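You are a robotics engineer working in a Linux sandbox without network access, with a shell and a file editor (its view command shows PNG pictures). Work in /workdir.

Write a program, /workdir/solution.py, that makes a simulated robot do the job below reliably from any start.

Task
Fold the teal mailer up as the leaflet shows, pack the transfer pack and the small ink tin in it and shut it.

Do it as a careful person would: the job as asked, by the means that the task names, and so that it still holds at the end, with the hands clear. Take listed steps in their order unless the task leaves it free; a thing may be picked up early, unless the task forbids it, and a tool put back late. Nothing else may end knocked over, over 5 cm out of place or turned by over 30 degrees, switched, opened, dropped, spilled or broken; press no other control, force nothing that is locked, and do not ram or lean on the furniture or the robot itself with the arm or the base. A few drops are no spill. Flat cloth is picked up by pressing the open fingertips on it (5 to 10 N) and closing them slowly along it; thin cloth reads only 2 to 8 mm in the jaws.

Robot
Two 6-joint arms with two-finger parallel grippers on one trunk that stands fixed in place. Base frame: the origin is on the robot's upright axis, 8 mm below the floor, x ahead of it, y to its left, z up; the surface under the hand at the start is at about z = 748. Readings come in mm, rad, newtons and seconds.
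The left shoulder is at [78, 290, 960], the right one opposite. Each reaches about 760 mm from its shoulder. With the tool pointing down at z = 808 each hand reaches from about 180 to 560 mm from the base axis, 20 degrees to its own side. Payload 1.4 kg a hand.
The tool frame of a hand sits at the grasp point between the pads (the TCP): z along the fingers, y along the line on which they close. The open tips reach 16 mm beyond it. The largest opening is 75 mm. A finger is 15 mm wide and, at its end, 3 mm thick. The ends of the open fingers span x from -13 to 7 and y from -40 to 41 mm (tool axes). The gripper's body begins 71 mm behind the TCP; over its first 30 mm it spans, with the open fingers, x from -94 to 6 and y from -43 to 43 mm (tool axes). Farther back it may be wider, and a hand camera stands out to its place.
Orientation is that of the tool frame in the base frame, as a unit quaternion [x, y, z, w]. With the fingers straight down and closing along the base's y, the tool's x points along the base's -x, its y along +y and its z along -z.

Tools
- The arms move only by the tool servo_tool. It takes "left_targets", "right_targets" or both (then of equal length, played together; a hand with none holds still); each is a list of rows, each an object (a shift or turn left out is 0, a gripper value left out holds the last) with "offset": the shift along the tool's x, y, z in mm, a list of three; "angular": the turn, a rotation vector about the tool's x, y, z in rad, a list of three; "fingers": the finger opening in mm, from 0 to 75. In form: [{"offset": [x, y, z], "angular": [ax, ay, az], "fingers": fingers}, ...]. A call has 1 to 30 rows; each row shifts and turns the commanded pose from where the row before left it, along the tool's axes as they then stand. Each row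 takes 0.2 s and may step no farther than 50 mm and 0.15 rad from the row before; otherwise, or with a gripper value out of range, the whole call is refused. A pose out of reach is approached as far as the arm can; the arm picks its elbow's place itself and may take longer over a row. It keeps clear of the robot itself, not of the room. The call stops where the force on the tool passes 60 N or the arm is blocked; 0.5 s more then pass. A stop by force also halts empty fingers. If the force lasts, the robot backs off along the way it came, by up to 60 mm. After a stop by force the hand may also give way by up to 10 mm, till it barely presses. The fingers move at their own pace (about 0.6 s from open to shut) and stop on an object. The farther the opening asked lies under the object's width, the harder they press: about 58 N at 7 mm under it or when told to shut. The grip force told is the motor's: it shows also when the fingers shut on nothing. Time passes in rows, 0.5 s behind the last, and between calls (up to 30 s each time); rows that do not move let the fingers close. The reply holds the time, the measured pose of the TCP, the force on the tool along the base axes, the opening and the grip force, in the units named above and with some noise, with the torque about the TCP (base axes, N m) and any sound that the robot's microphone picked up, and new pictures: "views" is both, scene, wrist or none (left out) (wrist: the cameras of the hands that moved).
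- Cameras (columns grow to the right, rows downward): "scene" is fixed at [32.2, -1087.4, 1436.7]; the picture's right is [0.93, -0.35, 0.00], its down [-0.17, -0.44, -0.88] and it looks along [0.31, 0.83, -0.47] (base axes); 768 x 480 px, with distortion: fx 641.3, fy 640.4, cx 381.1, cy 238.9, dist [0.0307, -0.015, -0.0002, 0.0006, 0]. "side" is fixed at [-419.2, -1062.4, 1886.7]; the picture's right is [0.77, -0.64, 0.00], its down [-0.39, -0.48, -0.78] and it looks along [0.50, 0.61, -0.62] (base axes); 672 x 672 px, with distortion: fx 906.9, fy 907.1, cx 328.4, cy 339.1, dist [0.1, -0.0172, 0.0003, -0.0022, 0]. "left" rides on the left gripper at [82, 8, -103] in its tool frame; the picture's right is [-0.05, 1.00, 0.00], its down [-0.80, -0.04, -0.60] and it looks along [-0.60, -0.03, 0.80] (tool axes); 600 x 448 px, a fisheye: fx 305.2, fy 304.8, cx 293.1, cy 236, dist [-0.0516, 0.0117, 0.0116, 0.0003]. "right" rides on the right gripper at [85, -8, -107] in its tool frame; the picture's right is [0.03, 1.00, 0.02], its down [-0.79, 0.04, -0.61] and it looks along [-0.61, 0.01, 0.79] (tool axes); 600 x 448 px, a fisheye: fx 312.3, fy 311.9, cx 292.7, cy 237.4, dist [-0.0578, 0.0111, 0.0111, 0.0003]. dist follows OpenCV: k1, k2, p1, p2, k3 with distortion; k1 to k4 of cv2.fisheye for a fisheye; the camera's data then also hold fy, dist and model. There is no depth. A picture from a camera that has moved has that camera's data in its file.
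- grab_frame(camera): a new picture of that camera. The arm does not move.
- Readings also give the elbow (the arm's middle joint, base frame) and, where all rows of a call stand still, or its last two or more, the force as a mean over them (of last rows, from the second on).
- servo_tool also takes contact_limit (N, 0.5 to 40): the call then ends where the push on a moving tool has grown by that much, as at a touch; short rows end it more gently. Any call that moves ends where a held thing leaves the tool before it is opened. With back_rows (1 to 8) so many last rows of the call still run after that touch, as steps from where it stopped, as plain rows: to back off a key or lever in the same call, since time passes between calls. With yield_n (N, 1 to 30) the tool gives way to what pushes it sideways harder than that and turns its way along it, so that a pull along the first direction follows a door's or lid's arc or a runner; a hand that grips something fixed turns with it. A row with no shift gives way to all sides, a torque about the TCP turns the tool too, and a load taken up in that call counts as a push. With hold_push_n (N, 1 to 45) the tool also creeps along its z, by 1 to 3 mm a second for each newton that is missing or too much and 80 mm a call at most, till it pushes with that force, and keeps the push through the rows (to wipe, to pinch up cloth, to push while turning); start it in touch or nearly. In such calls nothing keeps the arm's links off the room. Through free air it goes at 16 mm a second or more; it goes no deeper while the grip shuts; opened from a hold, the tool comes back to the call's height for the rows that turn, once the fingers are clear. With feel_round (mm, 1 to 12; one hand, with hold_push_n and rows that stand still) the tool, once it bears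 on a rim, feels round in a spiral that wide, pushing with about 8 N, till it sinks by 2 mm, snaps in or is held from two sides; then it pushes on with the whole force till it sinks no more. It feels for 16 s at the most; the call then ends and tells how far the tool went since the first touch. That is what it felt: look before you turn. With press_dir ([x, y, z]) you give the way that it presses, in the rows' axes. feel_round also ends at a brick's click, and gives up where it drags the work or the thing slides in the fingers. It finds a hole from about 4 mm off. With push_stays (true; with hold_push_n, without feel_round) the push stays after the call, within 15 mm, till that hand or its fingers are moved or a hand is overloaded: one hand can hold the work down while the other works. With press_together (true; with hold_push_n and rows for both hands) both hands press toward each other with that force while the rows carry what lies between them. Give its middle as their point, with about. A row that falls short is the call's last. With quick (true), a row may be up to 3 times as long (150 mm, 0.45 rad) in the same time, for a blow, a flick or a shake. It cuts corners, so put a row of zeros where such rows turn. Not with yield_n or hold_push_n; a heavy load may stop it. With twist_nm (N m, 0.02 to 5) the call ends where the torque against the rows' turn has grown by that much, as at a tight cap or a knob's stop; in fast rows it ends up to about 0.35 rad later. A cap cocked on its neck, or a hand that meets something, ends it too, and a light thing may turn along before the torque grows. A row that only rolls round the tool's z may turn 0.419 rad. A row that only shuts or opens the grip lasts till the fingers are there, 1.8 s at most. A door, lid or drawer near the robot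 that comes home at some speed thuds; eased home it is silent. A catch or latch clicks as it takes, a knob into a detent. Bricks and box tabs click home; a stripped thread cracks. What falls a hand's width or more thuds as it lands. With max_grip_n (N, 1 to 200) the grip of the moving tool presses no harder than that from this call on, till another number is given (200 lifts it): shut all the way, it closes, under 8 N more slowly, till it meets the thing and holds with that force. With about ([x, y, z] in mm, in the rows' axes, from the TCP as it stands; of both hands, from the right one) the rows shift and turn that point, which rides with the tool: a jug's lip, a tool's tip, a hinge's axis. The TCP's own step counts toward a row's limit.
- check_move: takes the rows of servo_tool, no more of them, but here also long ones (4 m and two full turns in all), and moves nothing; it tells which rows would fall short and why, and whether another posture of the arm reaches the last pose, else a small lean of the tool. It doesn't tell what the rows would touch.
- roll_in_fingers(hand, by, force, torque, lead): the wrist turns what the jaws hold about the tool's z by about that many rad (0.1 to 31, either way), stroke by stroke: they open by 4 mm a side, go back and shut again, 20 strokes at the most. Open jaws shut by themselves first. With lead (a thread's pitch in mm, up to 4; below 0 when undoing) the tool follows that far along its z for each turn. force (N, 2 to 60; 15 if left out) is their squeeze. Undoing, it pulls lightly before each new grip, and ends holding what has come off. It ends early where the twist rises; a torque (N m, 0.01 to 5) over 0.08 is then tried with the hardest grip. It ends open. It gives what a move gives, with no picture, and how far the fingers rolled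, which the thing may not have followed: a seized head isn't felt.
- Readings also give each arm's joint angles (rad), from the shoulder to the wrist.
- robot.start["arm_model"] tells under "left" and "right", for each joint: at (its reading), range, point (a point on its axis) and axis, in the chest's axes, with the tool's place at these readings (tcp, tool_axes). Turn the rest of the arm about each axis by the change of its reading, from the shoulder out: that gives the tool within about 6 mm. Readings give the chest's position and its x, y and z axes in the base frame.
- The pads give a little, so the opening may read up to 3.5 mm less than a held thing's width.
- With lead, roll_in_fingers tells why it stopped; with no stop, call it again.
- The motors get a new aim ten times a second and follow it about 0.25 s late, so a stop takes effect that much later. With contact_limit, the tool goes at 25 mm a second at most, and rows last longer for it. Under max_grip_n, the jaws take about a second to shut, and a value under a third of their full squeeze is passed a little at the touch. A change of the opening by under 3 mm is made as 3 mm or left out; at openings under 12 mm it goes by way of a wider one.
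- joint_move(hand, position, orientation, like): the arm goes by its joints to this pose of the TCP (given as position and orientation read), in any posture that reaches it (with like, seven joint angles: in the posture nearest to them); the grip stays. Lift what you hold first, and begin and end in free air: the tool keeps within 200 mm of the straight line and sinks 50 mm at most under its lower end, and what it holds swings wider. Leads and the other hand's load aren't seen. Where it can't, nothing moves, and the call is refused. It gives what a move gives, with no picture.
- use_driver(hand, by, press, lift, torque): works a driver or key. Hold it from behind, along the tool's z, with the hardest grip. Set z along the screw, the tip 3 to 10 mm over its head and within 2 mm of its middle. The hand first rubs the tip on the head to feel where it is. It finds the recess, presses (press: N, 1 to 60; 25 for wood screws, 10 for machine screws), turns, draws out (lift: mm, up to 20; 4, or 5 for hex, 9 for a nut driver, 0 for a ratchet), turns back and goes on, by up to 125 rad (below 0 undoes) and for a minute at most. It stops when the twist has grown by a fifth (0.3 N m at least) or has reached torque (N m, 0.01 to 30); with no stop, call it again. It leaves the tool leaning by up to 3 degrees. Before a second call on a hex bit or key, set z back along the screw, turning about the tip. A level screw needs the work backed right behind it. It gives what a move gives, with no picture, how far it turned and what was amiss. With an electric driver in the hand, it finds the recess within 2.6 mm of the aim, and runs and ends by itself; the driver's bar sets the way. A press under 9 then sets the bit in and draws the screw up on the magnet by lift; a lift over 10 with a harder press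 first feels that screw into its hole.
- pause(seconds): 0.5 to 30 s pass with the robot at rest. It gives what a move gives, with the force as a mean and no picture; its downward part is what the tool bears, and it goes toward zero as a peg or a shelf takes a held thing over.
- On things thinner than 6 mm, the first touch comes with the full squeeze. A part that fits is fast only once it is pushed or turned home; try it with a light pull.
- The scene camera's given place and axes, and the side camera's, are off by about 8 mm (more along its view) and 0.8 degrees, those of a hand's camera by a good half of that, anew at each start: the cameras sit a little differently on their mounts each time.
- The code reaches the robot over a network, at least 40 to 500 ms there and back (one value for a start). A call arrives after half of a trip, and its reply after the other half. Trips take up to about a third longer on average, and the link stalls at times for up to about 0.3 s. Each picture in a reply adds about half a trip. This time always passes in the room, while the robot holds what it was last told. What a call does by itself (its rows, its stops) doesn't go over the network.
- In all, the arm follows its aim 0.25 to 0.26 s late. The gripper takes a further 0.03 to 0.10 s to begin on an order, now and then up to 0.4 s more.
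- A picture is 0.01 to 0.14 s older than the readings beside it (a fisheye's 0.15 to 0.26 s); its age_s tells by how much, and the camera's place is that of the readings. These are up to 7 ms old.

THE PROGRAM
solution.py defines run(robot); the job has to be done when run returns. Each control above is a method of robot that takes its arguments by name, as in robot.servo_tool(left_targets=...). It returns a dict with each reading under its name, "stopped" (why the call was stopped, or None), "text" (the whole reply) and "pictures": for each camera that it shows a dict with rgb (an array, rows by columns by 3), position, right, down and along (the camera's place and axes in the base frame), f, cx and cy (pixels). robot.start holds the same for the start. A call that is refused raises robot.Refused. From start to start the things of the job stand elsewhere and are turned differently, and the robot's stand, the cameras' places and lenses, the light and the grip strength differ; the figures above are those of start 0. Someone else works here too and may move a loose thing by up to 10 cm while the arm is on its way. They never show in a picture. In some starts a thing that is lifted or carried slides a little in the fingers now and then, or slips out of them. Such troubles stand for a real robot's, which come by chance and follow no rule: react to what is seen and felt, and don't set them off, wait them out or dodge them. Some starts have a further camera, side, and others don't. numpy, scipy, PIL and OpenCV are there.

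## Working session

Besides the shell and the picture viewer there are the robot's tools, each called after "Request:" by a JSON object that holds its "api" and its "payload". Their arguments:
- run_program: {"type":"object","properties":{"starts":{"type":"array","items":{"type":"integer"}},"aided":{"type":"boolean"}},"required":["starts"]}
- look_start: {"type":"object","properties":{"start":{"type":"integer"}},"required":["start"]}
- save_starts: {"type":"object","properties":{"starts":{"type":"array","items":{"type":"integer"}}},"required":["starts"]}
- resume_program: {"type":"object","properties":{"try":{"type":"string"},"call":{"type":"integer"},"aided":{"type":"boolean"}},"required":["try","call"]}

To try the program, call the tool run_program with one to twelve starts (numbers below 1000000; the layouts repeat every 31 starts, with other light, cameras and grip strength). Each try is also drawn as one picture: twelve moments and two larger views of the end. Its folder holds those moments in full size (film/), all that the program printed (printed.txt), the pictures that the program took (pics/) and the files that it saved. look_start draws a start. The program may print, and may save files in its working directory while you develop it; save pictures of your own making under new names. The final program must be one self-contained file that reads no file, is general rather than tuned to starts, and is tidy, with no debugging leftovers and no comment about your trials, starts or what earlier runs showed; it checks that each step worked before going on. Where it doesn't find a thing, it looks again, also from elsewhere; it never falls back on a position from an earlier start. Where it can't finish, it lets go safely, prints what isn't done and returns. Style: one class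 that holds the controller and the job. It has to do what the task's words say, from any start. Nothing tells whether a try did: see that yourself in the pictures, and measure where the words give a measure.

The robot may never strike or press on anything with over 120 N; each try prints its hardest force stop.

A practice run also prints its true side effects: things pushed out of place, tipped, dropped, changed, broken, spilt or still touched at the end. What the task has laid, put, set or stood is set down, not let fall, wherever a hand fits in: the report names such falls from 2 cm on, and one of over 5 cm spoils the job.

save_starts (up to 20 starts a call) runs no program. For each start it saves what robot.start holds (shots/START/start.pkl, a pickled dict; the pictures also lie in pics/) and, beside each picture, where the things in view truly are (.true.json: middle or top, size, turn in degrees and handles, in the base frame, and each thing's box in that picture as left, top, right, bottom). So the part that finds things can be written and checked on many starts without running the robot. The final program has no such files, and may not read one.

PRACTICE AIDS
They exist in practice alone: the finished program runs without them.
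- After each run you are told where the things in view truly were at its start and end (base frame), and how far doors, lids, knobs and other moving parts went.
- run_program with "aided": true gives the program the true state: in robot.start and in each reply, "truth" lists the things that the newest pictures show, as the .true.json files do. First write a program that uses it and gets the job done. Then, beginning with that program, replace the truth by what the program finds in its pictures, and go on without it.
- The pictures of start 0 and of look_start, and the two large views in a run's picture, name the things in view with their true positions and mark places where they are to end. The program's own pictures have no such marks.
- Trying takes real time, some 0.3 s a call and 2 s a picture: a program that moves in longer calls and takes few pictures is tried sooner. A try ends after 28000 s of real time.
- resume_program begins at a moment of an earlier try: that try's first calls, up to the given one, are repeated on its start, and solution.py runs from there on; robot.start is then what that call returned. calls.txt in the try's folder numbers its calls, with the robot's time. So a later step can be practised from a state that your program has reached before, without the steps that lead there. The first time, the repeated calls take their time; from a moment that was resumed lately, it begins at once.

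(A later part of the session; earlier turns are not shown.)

```bash
cd /workdir && cat src/p6_folding.py
```

```text
    # ---------------------------------------------------------- bending card

    def hold(self, hand, spot, tool):
        """Presses the mailer on the table at a spot, and has the other hand's camera measure it there."""
        down, before = self.stance(hand, (*spot, 3), tool, push=-UP), self.floor
        self.go(hand, raised(down, 75), raised(down, 12), slack=40)
        self.go(hand, pushing(down, 0), pushing(down, 20), step=12)
        self.look(OTHER[hand])
        if apart(before, self.floor) > 18:
            raise RuntimeError("the mailer has moved")

    def pinch(self, hand, stance, approach=60, grip=200):
        """Brings the open fingers to a stance along their length, and shuts them on the card between them."""
        shut = stance._replace(opening=0)
        self.go(hand, drawn_back(stance, approach), slack=30)
        self.go(hand, stance, stance._replace(opening=12), *[shut] * (3 if grip == 200 else 6), max_grip_n=grip)
        if not 1 < self.width(hand) < 15:
            raise RuntimeError("the fingers didn't catch the card")

    def let_go(self):
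        for hand in HANDS:
            if self.goal[hand].opening == 0 and self.width(hand) > 1:
                self.withdraw(hand)
            elif self.goal[hand].push.any():
                self.go(hand, pushing(self.goal[hand], 0), raised(self.goal[hand], 75), slack=60)

    def shortfall(self, hand):
        """The force that it takes to keep the fingertips as far from their goal as they are."""
        tip, points, axes = forward(self.chain[hand], self.aimed[hand])
        lever = np.cross(axes, tip[:3, 3] - points)
        return np.linalg.solve(lever.T @ (lever / STIFFNESS[:, None]), (self.goal[hand].pose - self.tip(hand))[:3, 3])

    def braced(self, hand, stances, step=14):
        """Moves a hand while the other, if it is pressing the mailer down, pushes back against it."""
        held = self.goal[OTHER[hand]]
        counter = [held._replace(push=np.r_[-0.7 * s.push[:2], held.push[2]]) for s in stances]
        self.move({hand: stances, **({OTHER[hand]: counter} if held.push[2] < 0 else {})}, step)

    def bend(self, hand, stance_at, stages, force=2.5, most=20.0):
        """Pushes a panel along a path, stage by stage, learning from the hand's lag how hard to push.

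        The path's stances carry the direction of the push.
        """
        for a, b in zip(stages, stages[1:]):
            self.braced(hand, [pushing(stance_at(angle), force) for angle in ((a + b) / 2, b)])
            force = np.clip(force + self.shortfall(hand) @ stance_at(b).push + 0.7, 1, most)

    def unbend(self, hand, stance_at, start, end):
        """Goes back along the path with the panel as it springs back."""
        force = np.linalg.norm(self.goal[hand].push)
        self.braced(hand, [pushing(stance_at(start + share * (end - start)), force * max(0, 0.8 - share))
                           for share in np.linspace(0.2, 1, 5)], 20)

    def pry(self, hand, edge_at, top, lean=8, grab=7.5):
        """Lifts a flat panel by one fingertip against its edge, far enough for its crease to keep a set."""
        def at(angle, out=0, rise=0, inward=0, down=0):
            point = edge_at(angle) + (out, 0, rise - 1.2)
            return self.stance(hand, point, rot([0, 5 * DEG, 0]) @ aim(-90, lean, -90), 60, -1, (-inward, 0, -down))

        self.travel(hand, at(0, 4, 30))
        self.go(hand, at(0, 4, 3), at(0, 4, down=2), step=10)
        stages = ((0, grab / 3, 2), (0, grab / 1.5, 2), (0, grab, 2), (0, grab, 1), (0.16, grab, 0), (0.33, 1.3 + 0.7 * grab, -1),
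                  (0.6, 1.8 + 0.44 * grab, 0), (1, 2.1 + 0.2 * grab, 2), (1, 2.5, 2), (0.6, 0, 0))
        self.braced(hand, [at(share * top, 0, 0, inward, down) for share, inward, down in stages] + [at(0.45 * top, 12)])

    def turn_over(self, hand, on_flap, start, top, lean, grab, lifted=75, low=17):
        """Lifts a flap at the blank's side and pushes it inward. on_flap(back from its edge, z, angle) is a point on it."""
        def at(angle, out=0):
            over, past = np.interp(angle, (70, 95), (0, 1)), max(angle - 90, 0) * DEG
            point = (1 - over) * (on_flap(0, -2, angle) + (out, 0, -14)) + over * on_flap(14, -4, angle)
            tool = rot([0, np.interp(angle, (90, 150), (10, 22)) * DEG, 0]) @ aim(-90, lean, -90)
            return self.stance(hand, point, tool, np.interp(angle, (70, 130), (70, 25)), -1, (-np.cos(past), 0, -np.sin(past)))

        if start < low + 4:
            self.pry(hand, lambda angle: on_flap(0, 0, angle), lifted, lean, grab)
        else:
            low = min(start - 8, 60)
            self.travel(hand, raised(at(low, 12), 50))
        self.go(hand, pushing(at(low + 3, 12), 0), pushing(at(low), 0))
        self.bend(hand, at, [a for a in (low, 50, 85, 120, 150, 177) if a < top] + [top], force=1.5)
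        self.unbend(hand, at, top, top / 3)
        self.go(hand, raised(at(top / 3), 50))

    def crease(self, hand, flap):
        """Folds a wing or a back ear of the flat blank right over, so that it springs back to upright."""
        panel = f"right {flap}"
        edge, y, lean, grab, spot, tool = {"wing": (146.5, 196, 35, 9.5, (55, 160), aim(-60, 34, -35)),
                                           "back ear": (157, 88, 14, 7.5, (40, 66), aim(-80, 24, -25))}[flap]
        self.hold(OTHER[hand], spot, tool)
        self.turn_over(hand, lambda back, z, angle: placed(panel, (edge - back, y, z), {panel: angle}),
                       self.angles[f"{hand} {flap}"], 178, lean, grab)
        self.angles[f"{hand} {flap}"] = 90.0

    def lift_front(self, hand):
        """Raises the front wall a little by its ear."""
        ear = "right front ear"

        def at(angle, opening=0, out=0, bent=48):
            tool = rot([-angle * DEG, 0, 0]) @ rot([0, 42 * DEG, 0]) @ aim(-90, 12, -90)
            return self.stance(hand, placed(ear, (135 + out, -90, 0), {"front": angle, ear: bent}), tool, opening)

        self.hold(OTHER[hand], (20, -10), aim(-90, 25, 0))
        if self.angles[f"{hand} front ear"] < 24:
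            self.pry(hand, lambda angle: placed(ear, (157, -86, 0), {ear: angle}), 75)
        self.go(hand, at(0, 40, 35, 40), at(0, 40, 0, 40), at(0, 8), at(0), at(0), at(0))
        if self.width(hand) < 1:
            raise RuntimeError("the front wall's ear wasn't caught")
        self.go(hand, *[at(angle) for angle in (18, 36, 53, 53, 53, 40, 25)], at(25, 20), at(25, 20, 50))
        self.angles.update({"front": 25.0, f"{hand} front ear": 32.0})

    def push_front(self, hand, top):
        """Pushes the front wall inward to an angle."""
        def at(angle, out=0):
            over, past = np.interp(angle, (70, 95), (0, 1)), max(angle - 90, 0) * DEG
            point = ((1 - over) * (placed("front", (22, -124.4, -2), {"front": angle}) - (0, out, 14))
                     + over * placed("front", (22, -111, -4), {"front": angle}))
            tool = rot([np.interp(angle, (90, 150), (10, 22)) * DEG, 0, 0]) @ aim(0, 42, 0)
            return self.stance(hand, point, tool, np.interp(angle, (70, 130), (70, 25)), 1, (0, np.cos(past), -np.sin(past)))

        start = min(self.angles["front"] - 2, 66)
        self.go(hand, raised(at(start, 12), 70), pushing(at(start, 12), 0))
        self.bend(hand, at, [start - 7] + [a for a in (45, 65, 85, 105, 125, 145, 162, 177) if start < a < top] + [top])
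        self.unbend(hand, at, top, 0.4 * top)
        self.go(hand, raised(at(0.4 * top, 5), 70))
        self.angles["front"] = 0.5 * top

    def front_ear(self, hand, wall, ear, opening=0, roll=0, lean=8):
        """The stance that pinches a front ear from its top edge."""
        point = placed("right front ear", (141, -95, 0), {"front": wall, "right front ear": ear})
        return self.stance(hand, point, rot([(90 - wall) * DEG, 0, 0]) @ aim(ear + roll, lean, ear), opening)

    def flatten_ear(self, hand):
        """Straightens the ear by which the front wall was lifted; bent inward, it would prop the wall up."""
        wall, ear = self.angles["front"], self.angles[f"{hand} front ear"]
        end = -min(1.2 * ear + 8, 42)
        way = [*np.linspace((wall, ear), (88, 10), 4), *np.linspace((88, 0), (88, end), 4), (88, end), (88, -5), (70, -2), (wall, 0)]
        self.pinch(hand, self.front_ear(hand, wall, ear, 46), 42)
        self.go(hand, *[self.front_ear(hand, *angles) for angles in way])
        self.withdraw(hand, 45)
        self.angles[f"{hand} front ear"] = 0.0

    def raise_front(self, hand):
        """Folds the front wall right over, so that it springs back to upright. That bends its ears outward."""
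        parts = ["front", f"{hand} front ear"]
        self.hold(OTHER[hand], (35, 25), aim(-70, 36, -5))
        if self.angles["front"] < 38:
            self.push_front(hand, 95)
            self.look(hand, at=parts)
        if self.angles[f"{hand} front ear"] > 7:
            self.flatten_ear(hand)
            self.look(hand, at=parts)
        self.push_front(hand, 178)
        self.angles.update({f"{side} front ear": -36.0 for side in HANDS})

    def turn_ear(self, hand):
        """Turns a front ear inward on the standing wall, pinched from above. The wrist needs two goes for all the way."""
        def at(angle, opening=0):
            return self.front_ear(hand, wall, angle, opening, -180 * (end > 90), 0)

        self.hold(OTHER[hand], (52, 25), aim(-80, 34, -5))
        wall, ear = self.angles["front"], self.angles[f"{hand} front ear"]
        start, end = (max(ear, -45), 43) if ear < -6 else (max(ear, 18), 162)
        rest = 0.56 * end - 6
        self.pinch(hand, at(start, 46))
        self.go(hand, *[at(angle) for angle in np.linspace(start, end, 8)], at(end), at(end))
        self.go(hand, *[at(angle) for angle in np.linspace(end, rest, 5)], at(rest, 20), raised(at(rest, 20), 60))
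        self.angles[f"{hand} front ear"] = rest

    def back_ear(self, hand, angle, lean, opening=0, out=0, press=0):
        """The stance that pinches an upright back ear, with the back wall at an angle."""
        tool = aim(-90, lean, -90)
        point = placed("right back ear", (134, 90, 0), {"back": angle, "right back ear": 90}) - out * tool[:, 2]
        return self.stance(hand, point, tool, opening, push=-press * UP)

    def lay_lid_back(self, hand, end):
        """Bends the lid back on the held back wall, which takes the wings out of the hands' way."""
        def at(angle, force=0):
            tilt = (self.angles["back"] + angle) * DEG
            point = placed("lid", (15, 205, 3), {"back": self.angles["back"], "lid": angle})
            return self.stance(hand, point, aim(-85, 38, -70), push=(0, force * np.sin(tilt), -force * np.cos(tilt)))

        start, clear = self.angles["lid"], self.stance(hand, (50, 30, 135), aim(-85, 38, -70))
        if start > end / 2 + 5:
            self.go(hand, clear, at(start + 12))
            self.go(hand, at(start - 23, 2.5), at(end, 3.5), at(end, 3.5), at(end / 2), step=14)
            self.angles["lid"] = end / 2
            self.go(hand, clear)

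    def raise_back(self, hand):
        """Raises the back wall by its ears, hand over hand. The given hand is left holding it upright."""
        first, start = OTHER[hand], self.angles["back"] - self.angles["floor"]
        half = max(start, 44)
        if start < half:
            self.move({first: [self.back_ear(first, start, 8, 50, 70)], hand: [self.back_ear(hand, half, 25, 0, 90)]}, slack=40)
            self.pinch(first, self.back_ear(first, start, 8, 50))
            self.go(first, *[self.back_ear(first, a, 8 + a - start, press=4) for a in np.linspace(start, half, 4)])
            self.angles.update(floor=0.0, back=half)
            self.lay_lid_back(hand, -56)
        self.pinch(hand, self.back_ear(hand, half, half - 41, 50), 70)
        if start < half:
            lean = 8 + half - start
            self.go(first, *[self.back_ear(first, half, lean, opening) for opening in (0, 40)], self.back_ear(first, half, min(lean, 35), 40, 100))
        self.go(hand, *[self.back_ear(hand, a, a - 41, press=a / 5 - 3) for a in np.linspace(half, 91, 5)])
        self.angles.update(floor=0.0, back=88.0)
        self.lay_lid_back(first, -75)

    def lift_side(self, hand):
        def on_flap(back, z, angle):
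            return placed("right inner", (234 - back, 8, z), {"right outer": angle / 2, "right top": angle / 4, "right inner": angle / 4})

        creases = FOLD_CHOICES[f"{hand} wall"][0]
        self.turn_over(hand, on_flap, np.dot([self.angles[name] for name in creases], (1.33, 0.7, 0.6)), 140, 25, 4.5, 85, 12)
        self.angles.update(zip(creases, (44.0, 14.0, 0.0)))

    def roll_side(self, hand):
        """Rolls a side wall over the ears with the open fingers astride it, squeezes it, and presses its tabs home with the palm."""
        def at(x, z, lean, opening, inward=0, down=0):
            deep = np.interp(z, (17, 44), (1, 0)) * (x < 120)
            tool = rot([0, lean * DEG, 0]) @ aim(-90, 38 + 8 * deep, -90)
            return self.stance(hand, (x, 28 * deep - 6, z), tool, opening, -1, (-inward, 0, -down))

        self.go(hand, raised(at(270, 22, 40, 50), 78), at(270, 22, 40, 50))
        self.braced(hand, [at(215, 28, 40, 50), at(170, 42, 40, 56, 1.5), at(130, 44, 40, 62, 3, 1), at(106, 48, 40, 62, 5, 3)])
        self.braced(hand, [at(106, 45, 20, 60, 4, 3.5), at(106, 43, 5, 53, 3, 3.5), at(107, 36, 0, 44, 3, 3),
                           at(108, 28, -2, 35, 2, 2), at(108, 17, -4, 30, 1, 1.5)], 6)
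        self.braced(hand, [at(108, 15, -4, 30, 1, 1), at(105, 15, -4, 12)] + [at(101, 15, -4, 0)] * 4, 8)
        if self.width(hand) < 14:
            self.go(hand, *[at(100, 12, 0, 0, 0, down) for down in [3] + [22] * 8], max_grip_n=6)
            self.go(hand, *[at(109, 12, 0, 18, 0, 22)] * 4)
        self.withdraw(hand)
        self.angles.update(zip(FOLD_CHOICES[f"{hand} wall"][0], (90.0, 88.0, 92.0)))
        self.angles.update({"front": 90.0, f"{hand} front ear": 90.0, f"{hand} back ear": 90.0})

    def press_side(self, hand, force):
        """Presses a rolled side wall home from above."""
        top = self.stance(hand, (100, -8, WALL + 3), aim(0), 44, push=-UP)
        self.go(hand, raised(top, 35), raised(top, 8))
        self.go(hand, pushing(top, 0), pushing(top, force), pushing(top, force), pushing(top, 0), raised(top, 35), step=12)
        self.angles.update(zip(FOLD_CHOICES[f"{hand} wall"][0], (90.0, 88.0, 92.0)))

    def on_wall(self, hand, opening=0, tilt=0, press=0):
        """The stance that pinches a rolled side wall. Tilted inward, it keeps the box's far side down."""
        return self.stance(hand, (100, -5, 30), rot([0, -tilt * DEG, 0]) @ aim(-90, 20, -90), opening, push=-press * UP)

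    def rolled(self, hand):
        outer, top, inner = (self.angles[name] for name in FOLD_CHOICES[f"{hand} wall"][0])
        return outer > 82 and top + inner > 168

    def fold_side(self, hand):
        """Rolls a side wall over the ears till its tabs click, while the other hand holds the box."""
        holder, forces = OTHER[hand], [20, 30]
        if f"{holder} wall" in self.done:
            self.pinch(holder, self.on_wall(holder, 44), grip=25)
            self.go(holder, self.on_wall(holder, 0, 3, 12))
        else:
            self.raise_back(holder)
        self.clicks = 0
        for _ in range(8):
            self.look(hand, at=[f"{hand} wall"])
            if self.rolled(hand) and (self.clicks >= 2 or not forces):
                return self.done.add(f"{hand} wall")
            if self.rolled(hand):
                self.press_side(hand, forces.pop(0))
            elif self.angles[f"{hand} outer"] < 32:
                self.lift_side(hand)
            else:
                self.roll_side(hand)
        raise RuntimeError(f"the {hand} wall didn't lock")

    def withdraw(self, hand, by=90):
        """Opens the fingers and draws them back along their length."""
        eased, opening = pushing(self.goal[hand], 0), min(75, self.width(hand) + 21)
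        self.go(hand, eased)
        self.goal[hand] = eased._replace(opening=self.width(hand))
        self.go(hand, *[eased._replace(opening=opening)] * 2, Stance(eased.pose @ shift(-0.15 * by, 0, -by), opening, eased.push),
                slack=40, max_grip_n=200)

    # ---------------------------------------------------------- shutting

    def on_wing(self, hand, lid, lean, opening=0, out=0, press=0):
        tool = aim(-90, lean, -90)
        point = placed("right wing", (126, 200, 0), {"back": 90, "lid": lid, "right wing": 90}) - out * tool[:, 2]
        return self.stance(hand, point, tool, opening, push=-press * UP)

    def on_tuck(self, hand, lid, tuck, opening=0, out=0):
        point = placed("tuck", (25, 262 + out, 0), {"back": 90, "lid": lid, "tuck": tuck})
        return self.stance(hand, point, rot([(lid + tuck) * DEG, 0, 0]) @ aim(0, 22, 0), opening)

    def astride(self, hand, lid, tuck, opening, force=0, slant=0):
        """Open fingers over the tuck flap's crease. The near tip pushes on the flap, square or at a slant."""
        point = placed("tuck", (20, 287, -2), {"back": 90, "lid": lid, "tuck": tuck})
        tool = rot([max(0, lid - 29) * DEG, 0, 0]) @ aim(0, 36, 0)
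        return self.stance(hand, point - 4 * tool[:, 2], tool, opening, 1, rot([(lid + tuck - slant) * DEG, 0, 0]) @ (0, -force, 0))

    def steady(self, hand):
        """Holds the box down by the top of a side wall, leaning out of the lid's way."""
        top = self.stance(hand, (101, -25, WALL + 4), rot([0, 30 * DEG, 0]) @ aim(-90, 15, -90), push=-UP)
        self.go(hand, moved(raised(top, 60), 35 * SIDE[hand] * self.floor[:3, 0]), raised(top, 10))
        self.go(hand, pushing(top, 0), pushing(top, 16), step=12)

    def crease_tuck(self, hand):
        """Bends the tuck flap, pinched by one hand, after the other has brought the lid up by its wing."""
        def wing(lid, *more, **named):
            return self.on_wing(helper, lid, 15 + lid - min(start, -30), *more, **named)

        helper, start, tuck = OTHER[hand], self.angles["lid"], self.angles["tuck"]
        self.pinch(helper, wing(start, 50))
        self.go(helper, *[wing(lid, press=4) for lid in np.linspace(start, 28, 6)], wing(16, press=2), slack=40)
        self.angles.update(back=90, lid=14)
        self.go(hand, self.stance(hand, (150, 20, 250), aim(0, 32, 0), 50), slack=60)
        self.pinch(hand, self.on_tuck(hand, 14, tuck, 50))
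        self.withdraw(helper, 50)
        self.steady(helper)
        self.go(hand, *[self.on_tuck(hand, *angles) for angles in ((12, 20), (6, 45), (0, 70), (-20, 100), (-50, 135), (-50, 135),
                                                                   (-25, 100), (0, 78), (14, 70), (3, 67))], slack=25)
        self.angles.update(lid=3, tuck=66)
        free = self.on_tuck(hand, 3, 67, 30, 55)
        self.go(hand, self.on_tuck(hand, 3, 67, 30), free, raised(free, 45), slack=25)

    def tuck_in(self, hand):
        """Folds the tuck flap right under between the open fingers, and swings it down behind the front wall."""
        def at(*more):
            return self.astride(hand, *more)

        self.go(hand, drawn_back(at(self.angles["lid"], self.angles["tuck"], 72), 45), slack=60)
        self.measure([hand], ["lid"])
        lid, tuck = self.angles["lid"], self.angles["tuck"]
        lids = np.minimum(lid + np.array([12, 22, 26, 28]), max(lid, 50))
        self.go(hand, drawn_back(at(lid, tuck, 72), 12), at(lid, tuck, 72), at(lids[0], tuck + 6, 72, 0.8), at(lids[1], tuck + 20, 72, 2),
                at(lids[2], 105, 64, 3.2), at(lids[3], 120, 47, 3.5, 25), at(lids[3], 120, 47, 3, 45), step=10)
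        if self.reply[f"{hand}_grasp_force"] < 0.6:
            raise RuntimeError("the tuck flap isn't between the fingers")
        self.bend(hand, lambda angle: at(angle, 120, 47, 1, 80), np.linspace(lids[3], 71, 5), most=7)

    def press_lid(self, hand):
        """Presses the lid down with the far fingertip, while the near one lets the tuck flap go."""
        def at(lid, lean, opening, down=0):
            tool = rot([lean * DEG, 0, 0]) @ aim(0, 30, 0)
            return self.stance(hand, placed("lid", (20, 205, -2), {"back": 90, "lid": lid}) - 3 * tool[:, 2], tool, opening, -1, -down * UP)

        self.go(hand, at(72, 35, 64, 3), at(74, 15, 64, 3), at(80, 5, 64, 3), *[at(90, 5, 64, down) for down in (4, 8, 12, 12, 0)], step=10)
        self.angles.update(lid=90, tuck=90)
        self.go(hand, raised(at(90, 5, 64), 50), raised(at(90, 5, 75), 170), step=25)
```

```bash
cd /workdir && cat src/p7_job.py && cat src/p4_seeing.py
```

```text
    def shut(self, hand):
        if self.angles["tuck"] < 45:
            self.crease_tuck(hand)
        else:
            self.steady(OTHER[hand])
            self.go(hand, self.stance(hand, (130, -20, 235), aim(0, 32, 0), 60), slack=60)
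        if self.angles["lid"] < 68:
            self.tuck_in(hand)
        self.press_lid(hand)

    # ---------------------------------------------------------- the whole job

    def handle(self):
        """A hand and its stance for pinching something that stands upright on the mailer, if anything does."""
        for hand in HANDS:
            if f"{hand} wall" in self.done:
                return hand, self.on_wall(hand, 44)
        if self.angles["front"] > UPRIGHT:
            hand = HANDS[int(self.floor[1, 3] < 0)]
            tool = rot([(90 - self.angles["front"]) * DEG, 0, 0]) @ aim(0, 15, 0)
            return hand, self.stance(hand, placed("front", (40, -98, 0), self.angles), tool, 44)
        for hand in HANDS:
            angle = self.angles[f"{hand} wing"]
            if angle > UPRIGHT:
                tool = rot([0, (90 - angle) * DEG, 0]) @ aim(-90, 35, -90)
                return hand, self.stance(hand, placed("right wing", (120, 185, 0), {"right wing": angle}), tool, 44)

    def bring_back(self):
        """Drags the mailer back to its work place; while it is flat, slides it there."""
        if not self.handle():
            self.find_blank()
            return self.place_blank()
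        hand, stance = self.handle()
        self.park(OTHER[hand])
        self.pinch(hand, stance, grip=25)
        self.target[2, 3] = self.floor[2, 3]
        there = Stance(self.target @ inv(self.floor) @ stance.pose, 0, stance.push)
        self.go(hand, raised(self.goal[hand], 4), raised(there, 4), there, step=14, slack=30)
        self.floor = self.target.copy()

    def filled(self):
        """How much of the box's floor, in square mm, the last pictures show covered by something that isn't teal."""
        points = apply(self.floor, np.mgrid[-84:85:4, -48:49:4, 14:15].reshape(3, -1).T)
        poses, votes = panel_poses(self.floor, self.angles), 0
        for view in self.views:
            shown = card_depth(poses, view["pose"][:3, 3], points) > 1
            votes = votes + shown * sample(view["evidence"], project(view, points))
        return 16 * np.sum(votes < -0.5)

    def pack(self, name, x, aside):
        before = self.filled()
        for _ in range(TRIES):
            self.attempt((), self.put_in, name, x, aside)
            if self.filled() > before + 700:
                return self.done.add(name)

    def open_steps(self):
        """What is still to do, in order: for each step its name, the parts that it moves, its method and arguments."""
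        angles = self.angles
        unrolled = [hand for hand in ("right", "left") if f"{hand} wall" not in self.done]
        clear = distance_from(draw_blank([self.floor, self.target])) - 50
        for name in self.in_way(clear + 25) if unrolled else ():
            yield f"move the {name} out of the way", (), self.set_aside, name, clear
        if angles["lid"] < 68 and self.astray() > (self.leeway if self.handle() else 35):
            yield "bring the mailer within reach", (), self.bring_back
        for hand in HANDS:
            if angles["back"] < 15 and angles[f"{hand} wing"] < UPRIGHT:
                yield f"crease the lid's {hand} wing", [f"{hand} wing"], self.crease, hand, "wing"
        if len(unrolled) == 2 and angles["front"] < UPRIGHT:
            parts = ["front", "right front ear", "left front ear"]
            yield "raise the front wall", parts, self.lift_front if angles["front"] < 15 else self.raise_front, "right"
        for hand in unrolled[::-1]:
            if angles[f"{hand} front ear"] < UPRIGHT and angles[f"{hand} outer"] < 15:
                yield f"turn the {hand} front ear in", [f"{hand} front ear"], self.turn_ear, hand
        for hand in HANDS:
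            if angles["back"] < 15 and angles[f"{hand} back ear"] < UPRIGHT:
                yield f"turn the {hand} back ear in", [f"{hand} back ear"], self.crease, hand, "back ear"
        for hand in unrolled:
            yield f"roll the {hand} wall over the ears", ["back", f"{hand} wall"], self.fold_side, hand
        for name, x, aside in ((PACK, -30, 0), (TIN, 52, 6)):
            if name not in self.done:
                yield f"put the {name} in", (), self.pack, name, x, aside
        if angles["lid"] < 86:
            yield "shut the lid", ["lid"], self.shut, "left"

    def find_mailer(self):
        """Looks for the mailer from high up, whatever has become of it, and then from near by."""
        for turn in (40, 58, 10, -30):
            with suppress(*self.failures):
                self.look_out(turn)
                self.measure(HANDS, FOLD_CHOICES)
                return self.look(at=FOLD_CHOICES)
        raise RuntimeError("the mailer was lost from sight")

    def attempt(self, parts, step, *arguments):
        """Takes a step, and then looks at what has come of it."""
        self.leeway = LEEWAY
        try:
            step(*arguments)
            self.look(at=parts)
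        except self.failures as trouble:
            if "reach" in str(trouble):
                self.leeway = LEEWAY / 3
            self.recover(trouble)
            self.find_mailer()
        self.spot(self.views)
        self.done -= {f"{hand} wall" for hand in HANDS if self.angles[f"{hand} outer"] < UPRIGHT}

    def work(self):
        taken = []
        while step := next(self.open_steps(), None):
            if taken[-TRIES:] == [step[0]] * TRIES or len(taken) > 50:
                raise RuntimeError(f"it didn't work to {step[0]}")
            taken.append(step[0])
            self.attempt(*step[1:])

    def run(self):
        try:
            self.survey()
            self.place_blank()
            self.attempt((), self.calibrate)
            self.work()
            print("The mailer is folded, packed and shut.")
        except self.failures as trouble:
            left = ["the whole job"] if self.target is None else [step[0] for step in self.open_steps()]
            print(f"Giving up: {trouble}. Not done: {'; '.join(left)}.")
        self.release()


def run(robot):
    MailerJob(robot).run()

    # ---------------------------------------------------------- seeing

    def camera(self, hand, q, errors):
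        return true_tip(self.chain[hand], errors, q) @ self.mount[hand] @ twist(errors[16:])

    def view(self, name):
        """A new picture of a resting hand's camera, with the arms masked out. In free air, the arm's droop is learnt too."""
        picture = self.robot.grab_frame(camera=name)["pictures"][name]
        if not self.goal[name].push.any():
            self.droop[name] += 0.2 * np.clip(self.aimed[name] - self.joints(name), -0.015, 0.015)
        hulls, balls = [], []
        for hand in HANDS:
            q, errors = self.joints(hand), self.errors[hand]
            hulls += [apply(self.tip(hand), finger_hull(side, self.width(hand))) for side in (-1, 1)]
            arm = arm_balls(self.chain[hand], q + joint_error(self.chain[hand], errors, q))
            arm[:, :3] = apply(twist(errors[10:16]), arm[:, :3])
            balls += list(arm[:-3] if hand == name else arm)
        view = make_view(picture, self.camera(name, self.joints(name), self.errors[name]), hulls, balls)
        return {**view, "hand": name, "joints": self.joints(name)}

    def settle(self):
        self.reply = self.robot.pause(seconds=0.5)

    def sight(self, hand, anew=False):
        """Measures a hand's camera against the flat blank, and learns the arm's errors from it."""
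        view = self.view(hand)
        self.views.append(view)
        known = sum(s[0] == hand for s in self.sightings)
        seen = sight_blank(view, self.floor, known < 4 or anew) if known else None
        if seen is None:
            guess, score = search_blank(view, self.floor[2, 3] if self.placements else TABLE_Z)
            seen = sight_blank(view, guess, True) if score > 0.35 else None
        if seen is None:
            return False
        found = view["pose"] @ inv(seen[0])
        if not self.placements or anew or (known and apart(found, self.floor) > (12 if known >= 4 else 40)):
            self.placements.append([*found[:2, 3], yaw_of(found)])
        self.sightings.append((hand, len(self.placements) - 1, self.joints(hand), *seen))
        self.adjust()
        return True

    def adjust(self):
        """Fits both arms' errors, the table's height and the blank's places to all sightings."""
        count = len(self.placements)
        mean = np.r_[ERROR_MEAN, ERROR_MEAN, TABLE_Z, np.ravel(self.placements)]
        spread = np.r_[ERROR_SPREAD, ERROR_SPREAD, TABLE_Z_SPREAD, [300, 300, 90] * count]
        x = np.r_[self.errors["left"], self.errors["right"], mean[44:]]

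        def miss(own, hand, q, camera, weight):
            e = inv(flat_pose(own[23], own[24], own[22], own[25]) @ camera) @ self.camera(hand, q, own[:22])
            return weight @ np.r_[rotvec(e), e[:3, 3]]

        for _ in range(2):
            r, j = np.zeros((len(self.sightings), 6)), np.zeros((len(self.sightings), 6, len(x)))
            for n, (hand, place, *seen) in enumerate(self.sightings):
                own = np.r_[22 * HANDS.index(hand) + np.arange(22), 44, 45 + 3 * place + np.arange(3)]
                r[n] = miss(x[own], hand, *seen)
                j[n][:, own] = np.array([miss(x[own] + d, hand, *seen) - r[n] for d in np.diag(spread[own] * 1e-4)]).T / 1e-4
            trust = np.ones(len(r))
            for _ in range(4):
                information = np.einsum("n,nia,nib->ab", trust, j, j) + np.eye(len(x))
                step = -np.linalg.solve(information, np.einsum("n,nia,ni->a", trust, j, r) + (x - mean) / spread)
                trust = 1 / (1 + ((r + j @ step) ** 2).sum(1) / 30)
            x = x + step * spread
        self.errors = {"left": x[:22], "right": x[22:44]}
        for hand in HANDS:
            self.goal[hand] = self.goal[hand]._replace(pose=true_tip(self.chain[hand], self.errors[hand], self.aimed[hand]))
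        self.placements = x[45:].reshape(-1, 3).tolist()
        self.floor = flat_pose(x[-3], x[-2], x[44], x[-1])

    def look_out(self, turn, roll=0):
        self.move({hand: [self.lookout(hand, turn, roll)] for hand in HANDS})
        self.settle()

    def survey(self):
        """Looks over the table: finds the blank, the pack and the tin, the table's edge and what else stands there."""
        for hand in HANDS:
            self.jump(hand, self.lookout(hand, 45))
        for count, lookout in enumerate(LOOKOUTS):
            if count < 4 or min(sum(s[0] == hand for s in self.sightings) for hand in HANDS) < 2:
                self.look_out(*lookout)
                for hand in HANDS:
                    self.sight(hand)
        if not self.sightings:
            raise RuntimeError("the flat mailer wasn't found")
        views = [{**view, "pose": self.camera(view["hand"], view["joints"], self.errors[view["hand"]])} for view in self.views]
        self.spot(views)
        self.ground, self.room = chart_table(views, self.floor, self.things.values())
        self.target = self.work_place()

    def find_blank(self):
        """Measures the blank again after it may have moved."""
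        for turn in (40, 10, 58):
            self.look_out(turn)
            first = self.sight("left", True)
            if self.sight("right", not first) or first:
                return self.spot(self.views[-2:])
        raise RuntimeError("the flat mailer was lost from sight")

    def search(self, name):
        for lookout in LOOKOUTS:
            self.look_out(*lookout)
            self.spot([self.view(hand) for hand in HANDS])
            if name in self.things:
                return
        raise RuntimeError(f"the {name} wasn't found")

    def overview(self, hand):
        return self.stance(hand, (150, -20, 175), aim(-65, 12, -60))

    def look(self, *hands, at=()):
        """Measures the mailer from above with one hand's camera, or with both after letting go of it."""
        if not hands:
            self.let_go()
        self.move({hand: [self.overview(hand)] for hand in hands or HANDS}, 45, slack=60)
        self.measure(hands or HANDS, at)

    def measure(self, hands, parts):
        """Finds the mailer's place and folds from where the hands are, searching for the named parts."""
        self.settle()
        self.views = [self.view(hand) for hand in hands]
        fit = track(self.views, self.floor, self.angles, parts)
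        if fit["share"] < 0.6 or fit["count"] < 30:
            raise RuntimeError("the mailer isn't where it was")
        self.floor, self.angles = fit["floor"], fit["angles"]

    def calibrate(self):
        """Shows each hand's camera the flat blank from postures like those of the work."""
        postures = [((150, -40, 120), (-90, 40, 0)), ((130, 90, 140), (-70, 55, -30)), ((70, 40, 200), (-60, 30, -70)),
                    ((60, 20, 150), (-10, 45, -90)), ((70, -10, 110), (25, 10, -60)), ((40, 0, 130), (-10, 25, 0)),
                    ((-10, -40, 130), (-130, 20, 0)), ((80, -70, 110), (-90, 0, 0))]
        for hand in HANDS:
            self.park(OTHER[hand])
            for point, tool in postures:
                self.go(hand, self.stance(hand, point, aim(*tool)), slack=40)
                self.settle()
                self.sight(hand)
```

```bash
cd /workdir && cat src/p3_motion.py src/p21_tracking.py
```

```text
# ------------------------------------------------------------------ the job

Stance = namedtuple("Stance", "pose opening push")    # the fingertips' pose, the gap between them, their force
SIDE = {"left": -1, "right": 1}
OTHER = {"left": "right", "right": "left"}
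MOST_STRAIN = 0.155                                   # rad that a joint's aim may lie beyond its place
TABLE_Z, TABLE_Z_SPREAD = 742.0, 8.0
WORK_X = 394.0                                        # how far ahead of the robot the mailer is handiest
LEEWAY = 17.0                                         # how far it may stray from there
THING_GRIP = 14.0
UPRIGHT = 73.0                                        # degrees from which a flap or wall counts as standing
TRIES = 5
LOOKOUTS = ((45, 0), (5, 0), (-45, 0), (20, -85), (58, 0), (-10, 85), (-70, 0))    # turn, roll
FRONT = flat_pose(0, 0, 0, -90)                       # the base frame, turned like the mailer at work


def pushing(stance, factor):
    return stance._replace(push=factor * stance.push)


def raised(stance, height):
    return Stance(shift(z=height) @ stance.pose, stance.opening, np.zeros(3))


def drawn_back(stance, by):
    return Stance(stance.pose @ shift(z=-by), stance.opening, np.zeros(3))


def moved(stance, by):
    return stance._replace(pose=shift(*by) @ stance.pose)


def unpack(hand, stance):
    """A stance as numbers to go straight between: place, lean, the camera's heading, opening, push."""
    across = np.cross(-UP, stance.pose[:3, 2])
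    lean = unit(across) * np.arctan2(np.linalg.norm(across), -stance.pose[2, 2])
    home = -140 * SIDE[hand]
    side = home + wrap(yaw_of(rot(-lean) @ stance.pose[:3, :3]) - home)
    return np.r_[stance.pose[:3, 3], lean, side, stance.opening, stance.push]


class MailerJob:
    """Drives both arms and does the job. A step that goes wrong raises RuntimeError."""

    def __init__(self, robot):
        self.robot = robot
        self.reply = robot.start
        self.chain = {hand: arm_chain(robot.start, hand) for hand in HANDS}
        self.errors = {hand: ERROR_MEAN.copy() for hand in HANDS}
        self.mount = {hand: inv(self.read_pose(hand)) @ camera_pose(robot.start["pictures"][hand]) for hand in HANDS}
        self.droop = {hand: np.zeros(6) for hand in HANDS}
        self.command, self.aimed, self.lag, self.goal = {}, {}, {}, {}
        for hand in HANDS:
            self.take_over(hand)
        self.failures = (RuntimeError, robot.Refused)
        self.views, self.sightings, self.placements, self.things = [], [], [], {}
        self.floor = self.target = self.ground = self.room = None
        self.angles, self.clicks, self.leeway, self.done = dict(FLAT), 0, LEEWAY, set()

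    # ---------------------------------------------------------- moving

    def read_pose(self, hand):
        turn = Rotation.from_quat(self.reply[f"{hand}_orientation"]).as_matrix()
        return pose(turn, self.reply[f"{hand}_position"]) @ TIP

    def joints(self, hand):
        free = {**self.chain[hand], "range": self.chain[hand]["range"] + (-1, 1)}
        return inverse(free, self.read_pose(hand), np.array(self.reply[f"{hand}_joint angles"])[JOINTS])[0]

    def tip(self, hand):
        return true_tip(self.chain[hand], self.errors[hand], self.joints(hand))

    def width(self, hand):
        return self.reply[f"{hand}_gripper_width"]

    def take_over(self, hand):
        """Goes on from where the arm has got to."""
        self.command[hand], self.aimed[hand], self.lag[hand] = self.read_pose(hand), self.joints(hand), np.zeros(6)
        self.goal[hand] = Stance(self.tip(hand), self.width(hand), np.zeros(3))

    def stance(self, hand, point, tool, opening=0, finger=0, push=(0, 0, 0), frame=None):
        """A stance given for the right hand in the mailer's frame; the left hand gets its mirror image.

        With finger (1 or -1, along the tool's y) the point is that finger's tip, else the middle.
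        """
        mirror = (self.floor if frame is None else frame) @ np.diag([SIDE[hand], 1, 1, 1])
        local = pose(tool, point) @ shift(y=-finger * opening / 2)
        return Stance(mirror @ local @ np.diag([1, SIDE[hand], 1, 1]), opening, mirror[:3, :3] @ push)

    def solve(self, hand, target, q):
        """The motor angles near q that truly put the fingertips at a pose, and by how much they miss it."""
        chain, errors = self.chain[hand], self.errors[hand]
        error = joint_error(chain, errors, q)
        links, miss = inverse({**chain, "range": chain["range"] + error[:, None]}, inv(twist(errors[10:16])) @ target, q + error)
        return links - joint_error(chain, errors, links - joint_error(chain, errors, links)), miss

    def homeward(self, hand, point):
        """The heading from a point to a hand's shoulder, and how far that is."""
        x, y, _ = self.chain[hand]["point"][0] - point
        return np.arctan2(y, x) / DEG, np.hypot(x, y)

    def easy_posture(self, hand, stance):
        """Joint angles well within their ranges, with the arm turned toward a stance."""
        chain, home = self.chain[hand], self.homeward(hand, stance.pose[:3, 3])[0]
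        easy = pose(aim(home, 15, home), chain["point"][0] * (1, 1, 0) - 380 * heading(home) + 880 * UP)
        return inverse(chain, easy, chain["at"], 60)[0]

    def plan(self, hand, stances, slack):
        """The servo rows for a run of stances, allowing for the joints' friction and softness."""
        chain, q, lag, command = self.chain[hand], self.aimed[hand], self.lag[hand], self.command[hand]
        (_, opening, push), rows = self.goal[hand], []
        for stance, following in zip(stances, stances[1:] + stances[-1:]):
            before, (q, miss) = q, self.solve(hand, stance.pose, q)
            if miss > slack:
                raise RuntimeError(f"the {hand} hand can't reach {stance.pose[:3, 3].round()}")
            tip, points, axes = forward(chain, q)
            give = np.cross(axes, tip[:3, 3] - points) / STIFFNESS[:, None]
            lag = np.clip(lag + 2 * (q - before) + 0.5 * give @ (stance.push - push), -FRICTION_LAG, FRICTION_LAG)
            strain = give @ stance.push
            while np.abs(strain).max() > (0.05 if meets_trunk(chain, q + strain) else MOST_STRAIN):
                strain *= 0.97
            step = TIP @ inv(command) @ forward(chain, q + lag + strain + self.droop[hand])[0] @ inv(TIP)
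            step = blend(np.eye(4), step, 1 / max(1, np.linalg.norm(step[:3, 3]) / 49, np.linalg.norm(rotvec(step)) / 0.148))
            command, push = command @ inv(TIP) @ step @ TIP, stance.push
            rows.append({"offset": step[:3, 3].tolist(), "angular": rotvec(step).tolist()})
            change = abs(stance.opening - opening)
            if change >= 4 or (change > 0.5 and following.opening == stance.opening):
                opening = rows[-1]["fingers"] = float(np.clip(stance.opening, 0, 75))
        return rows, (q, lag, command, stances[-1])

    def move(self, paths, step=35, sliding=3, slack=5, **options):
        """Takes one or both hands through their stances, together and on straight lines.

        sliding: how often to go on when the robot stops because card has slid between the fingers;
        slack: by how much the arm may fall short of a pose.
        """
        dense = {hand: [self.goal[hand]] for hand in paths}
        for k in range(max(map(len, paths.values()))):
            legs = {hand: (dense[hand][-1], path[min(k, len(path) - 1)]) for hand, path in paths.items()}
            ends = {hand: [unpack(hand, stance) for stance in leg] for hand, leg in legs.items()}
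            count = 1 + int(max(max(np.linalg.norm(d[:3]) / step, (np.linalg.norm(d[3:6]) + abs(d[6]) * DEG) / 0.125,
                                    abs(d[7]) / min(step, 20), np.linalg.norm(d[8:]) / 3)
                                for d in (b - a for a, b in ends.values())))
            for hand, (a, b) in ends.items():
                dense[hand] += [Stance(pose(rot(x[3:6]) @ aim(x[6]), x[:3]), x[7], x[8:])
                                for x in np.linspace(a, b, count + 1)[1:-1]] + [legs[hand][1]]
        plans = {hand: self.plan(hand, stances[1:], slack) for hand, stances in dense.items()}
        for hand, (rows, state) in plans.items():
            self.aimed[hand], self.lag[hand], self.command[hand], self.goal[hand] = state
        for k in range(0, len(rows), 30):
            targets = {f"{hand}_targets": plan[0][k:k + 30] for hand, plan in plans.items()}
            self.reply = self.robot.servo_tool(**targets, **options)
            self.clicks += str(self.reply.get("heard")).count("click")
            trouble = self.reply["stopped"] or [f"{key}: {why}" for key, why in self.reply.items() if "out of reach" in key]
            if trouble:
                rest = {hand: [self.goal[hand]] for hand in HANDS}
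                for hand in HANDS if self.reply["stopped"] else paths:
                    self.take_over(hand)
                slid = re.search(r"row (\d+).*left the tool", str(trouble))
                if not (slid and sliding):
                    raise RuntimeError(f"a move was cut short ({trouble})")
                rest.update({hand: stances[k + int(slid[1]):] for hand, stances in dense.items()})
                return self.move(rest, step, sliding - 1, slack)

    def go(self, hand, *stances, **options):
        self.move({hand: stances}, **options)

    def jump(self, hand, stance):
        """Goes to a stance in free air by the joints, which also makes the commanded pose known exactly."""
        q = self.solve(hand, stance.pose, self.easy_posture(hand, stance))[0]
        command = forward(self.chain[hand], q)[0]
        self.reply = self.robot.joint_move(hand=hand, position=(command @ inv(TIP))[:3, 3].tolist(),
                                           orientation=Rotation.from_matrix(command[:3, :3]).as_quat().tolist())
        self.aimed[hand], self.lag[hand], self.command[hand] = q, np.zeros(6), command
        self.goal[hand] = stance._replace(opening=self.goal[hand].opening)

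    def lookout(self, hand, turn=25, roll=0):
        """High over the table, by so many degrees toward the other hand, looking away from the shoulder or aside."""
        point = np.array([300, 60, 1000]) + 260 * heading(90 + turn)
        return self.stance(hand, point, aim(turn + roll - 90, 12, turn - 90), frame=FRONT)

    def travel(self, hand, stance):
        """Goes to a stance in free air by a way that stays high till the hand is nearly over it."""
        home, reach = self.homeward(hand, stance.pose[:3, 3])
        over = max(0, reach - 440) * heading(home) + np.clip((self.goal[hand].pose - stance.pose)[2, 3], 0, 120) * UP
        self.go(hand, *[moved(stance, over)][:int(over[2] > 20)], stance, step=36, slack=120)

    def park(self, hand):
        self.go(hand, self.lookout(hand, 0), slack=80)

    def release(self):
        """Eases off, lets go, and lifts both hands clear of everything, from wherever they have got to."""
        for hand in HANDS:
            self.take_over(hand)
        for hand in sorted(HANDS, key=lambda h: -self.goal[h].pose[2, 3]):
            opened = self.goal[hand]._replace(opening=min(75, self.width(hand) + 24))
            back = drawn_back(opened, 45)
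            with suppress(*self.failures):
                self.move({hand: [opened, opened, back, raised(back, max(0, 990 - back.pose[2, 3]))]}, 25, slack=200, max_grip_n=200)
            with suppress(*self.failures):
                self.jump(hand, self.lookout(hand, 10))

    def recover(self, trouble):
        print(f"Trying again: {trouble}.")
        self.release()


# ------------------------------------------------------------------ following the mailer as it is folded

def fold_choices():
    """For each part of the mailer: its creases, and the sets of angles at which it may be found."""
    rolled = np.array([(0, 0, 0), (26, 0, 0), (44, 14, 0), (48, 36, 14), (50, 50, 52), (70, 60, 80), (90, 72, 90), (90, 88, 92)])
    rolling = np.concatenate([np.linspace(a, b, 6, endpoint=False) for a, b in zip(rolled, rolled[1:])] + [rolled[-1:]])
    backs = np.r_[np.mgrid[0:1, 0:91:6, -60:31:6].reshape(3, -1).T, np.mgrid[6:13:6, 24:55:6, -48:1:6].reshape(3, -1).T]
    choices = {"back": (["floor", "back", "lid"], backs), "front": (["front"], np.c_[0:120:3]),
               "lid": (["lid", "tuck"], np.mgrid[-58:91:4, -30:121:10].reshape(2, -1).T)}
    for side in HANDS:
        choices[f"{side} wall"] = ([f"{side} {part}" for part in ("outer", "top", "inner")], rolling)
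        for flap, least in (("front ear", -66), ("back ear", 0), ("wing", 0)):
            choices[f"{side} {flap}"] = ([f"{side} {flap}"], np.c_[least:115:3])
    return choices


FOLD_CHOICES = fold_choices()
PANEL_RIMS = [np.c_[np.linspace(o, np.roll(o, -1, 0), 4, endpoint=False, axis=1).reshape(-1, 2), np.zeros(4 * len(o))]
              for _, _, _, o in PANELS.values()]


def cover(views, floor, angles):
    """How well the model's silhouette covers the teal in the pictures, and nothing else."""
    rims = [apply(t, rim) for t, rim in zip(panel_poses(floor, angles).values(), PANEL_RIMS)]
    total = 0.0
    for view in views:
        evidence = view["evidence"][::2, ::2]
        mask = np.zeros(evidence.shape, np.uint8)
        for corners in np.split((project(view, np.concatenate(rims)) * 8).astype(np.int32), np.cumsum([len(r) for r in rims[:-1]])):
            cv2.fillPoly(mask, [corners], 1, shift=4)
        total += evidence[mask > 0].sum() / 12
    return total


def search_floor(views, floor, angles):
    """The rough place of a mailer that has been pushed."""
    def climb(place):
        best = cover(views, place, angles)
        for step in (40, 40, 40, 20, 20, 20, 10, 10, 10, 5, 5):
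            for x, y, yaw in step * np.r_[np.eye(3), -np.eye(3)] * (1, 1, 0.4):
                other = place @ flat_pose(x, y, 0, yaw)
                score = cover(views, other, angles)
                if score > best:
                    best, place = score, other
        return best, place

    return max((climb(floor @ flat_pose(0, 0, 0, yaw)) for yaw in (0, -40, 40)), key=lambda found: found[0])[1]


def search_fold(views, floor, angles, part):
    """The angles of one part that suit the pictures best; those expected, where the pictures don't tell."""
    creases, choices = FOLD_CHOICES[part]
    numbers = np.flatnonzero(np.isin(EDGE_PANEL, [list(PANELS).index(name) for name in creases]))

    def edges(bent):
        total = 0.0
        for view in views:
            _, _, uv, normal, kind = outline_in(view, panel_poses(floor, bent), numbers)
            total += (np.isfinite(find_edges(view, uv, normal, kind, 2)) - np.where(kind == SHADE_STEP, 0.3, 0.45)).sum()
        return total

    expected = [angles[name] for name in creases]
    options = [{**angles, **dict(zip(creases, choice))} for choice in [expected, *choices]]
    surprise = np.r_[0, 2 + 0.03 * np.abs(choices - expected).max(1)]
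    scores = np.array([cover(views, floor, bent) for bent in options]) - surprise
    likely = [k for k in np.argsort(-scores)[:50] if scores[k] > scores.max() - 18]
    return options[max(likely, key=lambda k: scores[k] + edges(options[k]))]


def track(views, floor, angles, parts):
    """Finds the mailer's place and folds in pictures, from where it should be. The named parts may be anywhere."""
    def fitted(place, bent, reaches):
        loose = {name: 2.5 for name, angle in bent.items() if abs(angle) > 4}
        return fit_mailer(views, place, bent, (6, 6, 1e-3, 3), loose, reaches=reaches)

    def searched(place, bent, named):
        fit = fitted(place, bent, (12, 7, 4, 2))
        place = fit["floor"] if fit["share"] > 0.45 else place
        for part, (creases, _) in FOLD_CHOICES.items():
            if part in named or (len(views) > 1 and any(fit["hits"][name] < 0.5 * fit["due"][name] - 2 for name in creases)):
                bent = search_fold(views, place, bent, part)
        return fitted(place, bent, (8, 5, 3, 2, 2))

    best = searched(floor, angles, parts)
    for _ in range(2):
        if best["share"] < 0.75:
            floor = search_floor(views, floor, angles)
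            other = searched(floor, angles, parts)
            best, angles = max(best, other, key=lambda fit: fit["count"] * fit["share"]), other["angles"]
    return best
```

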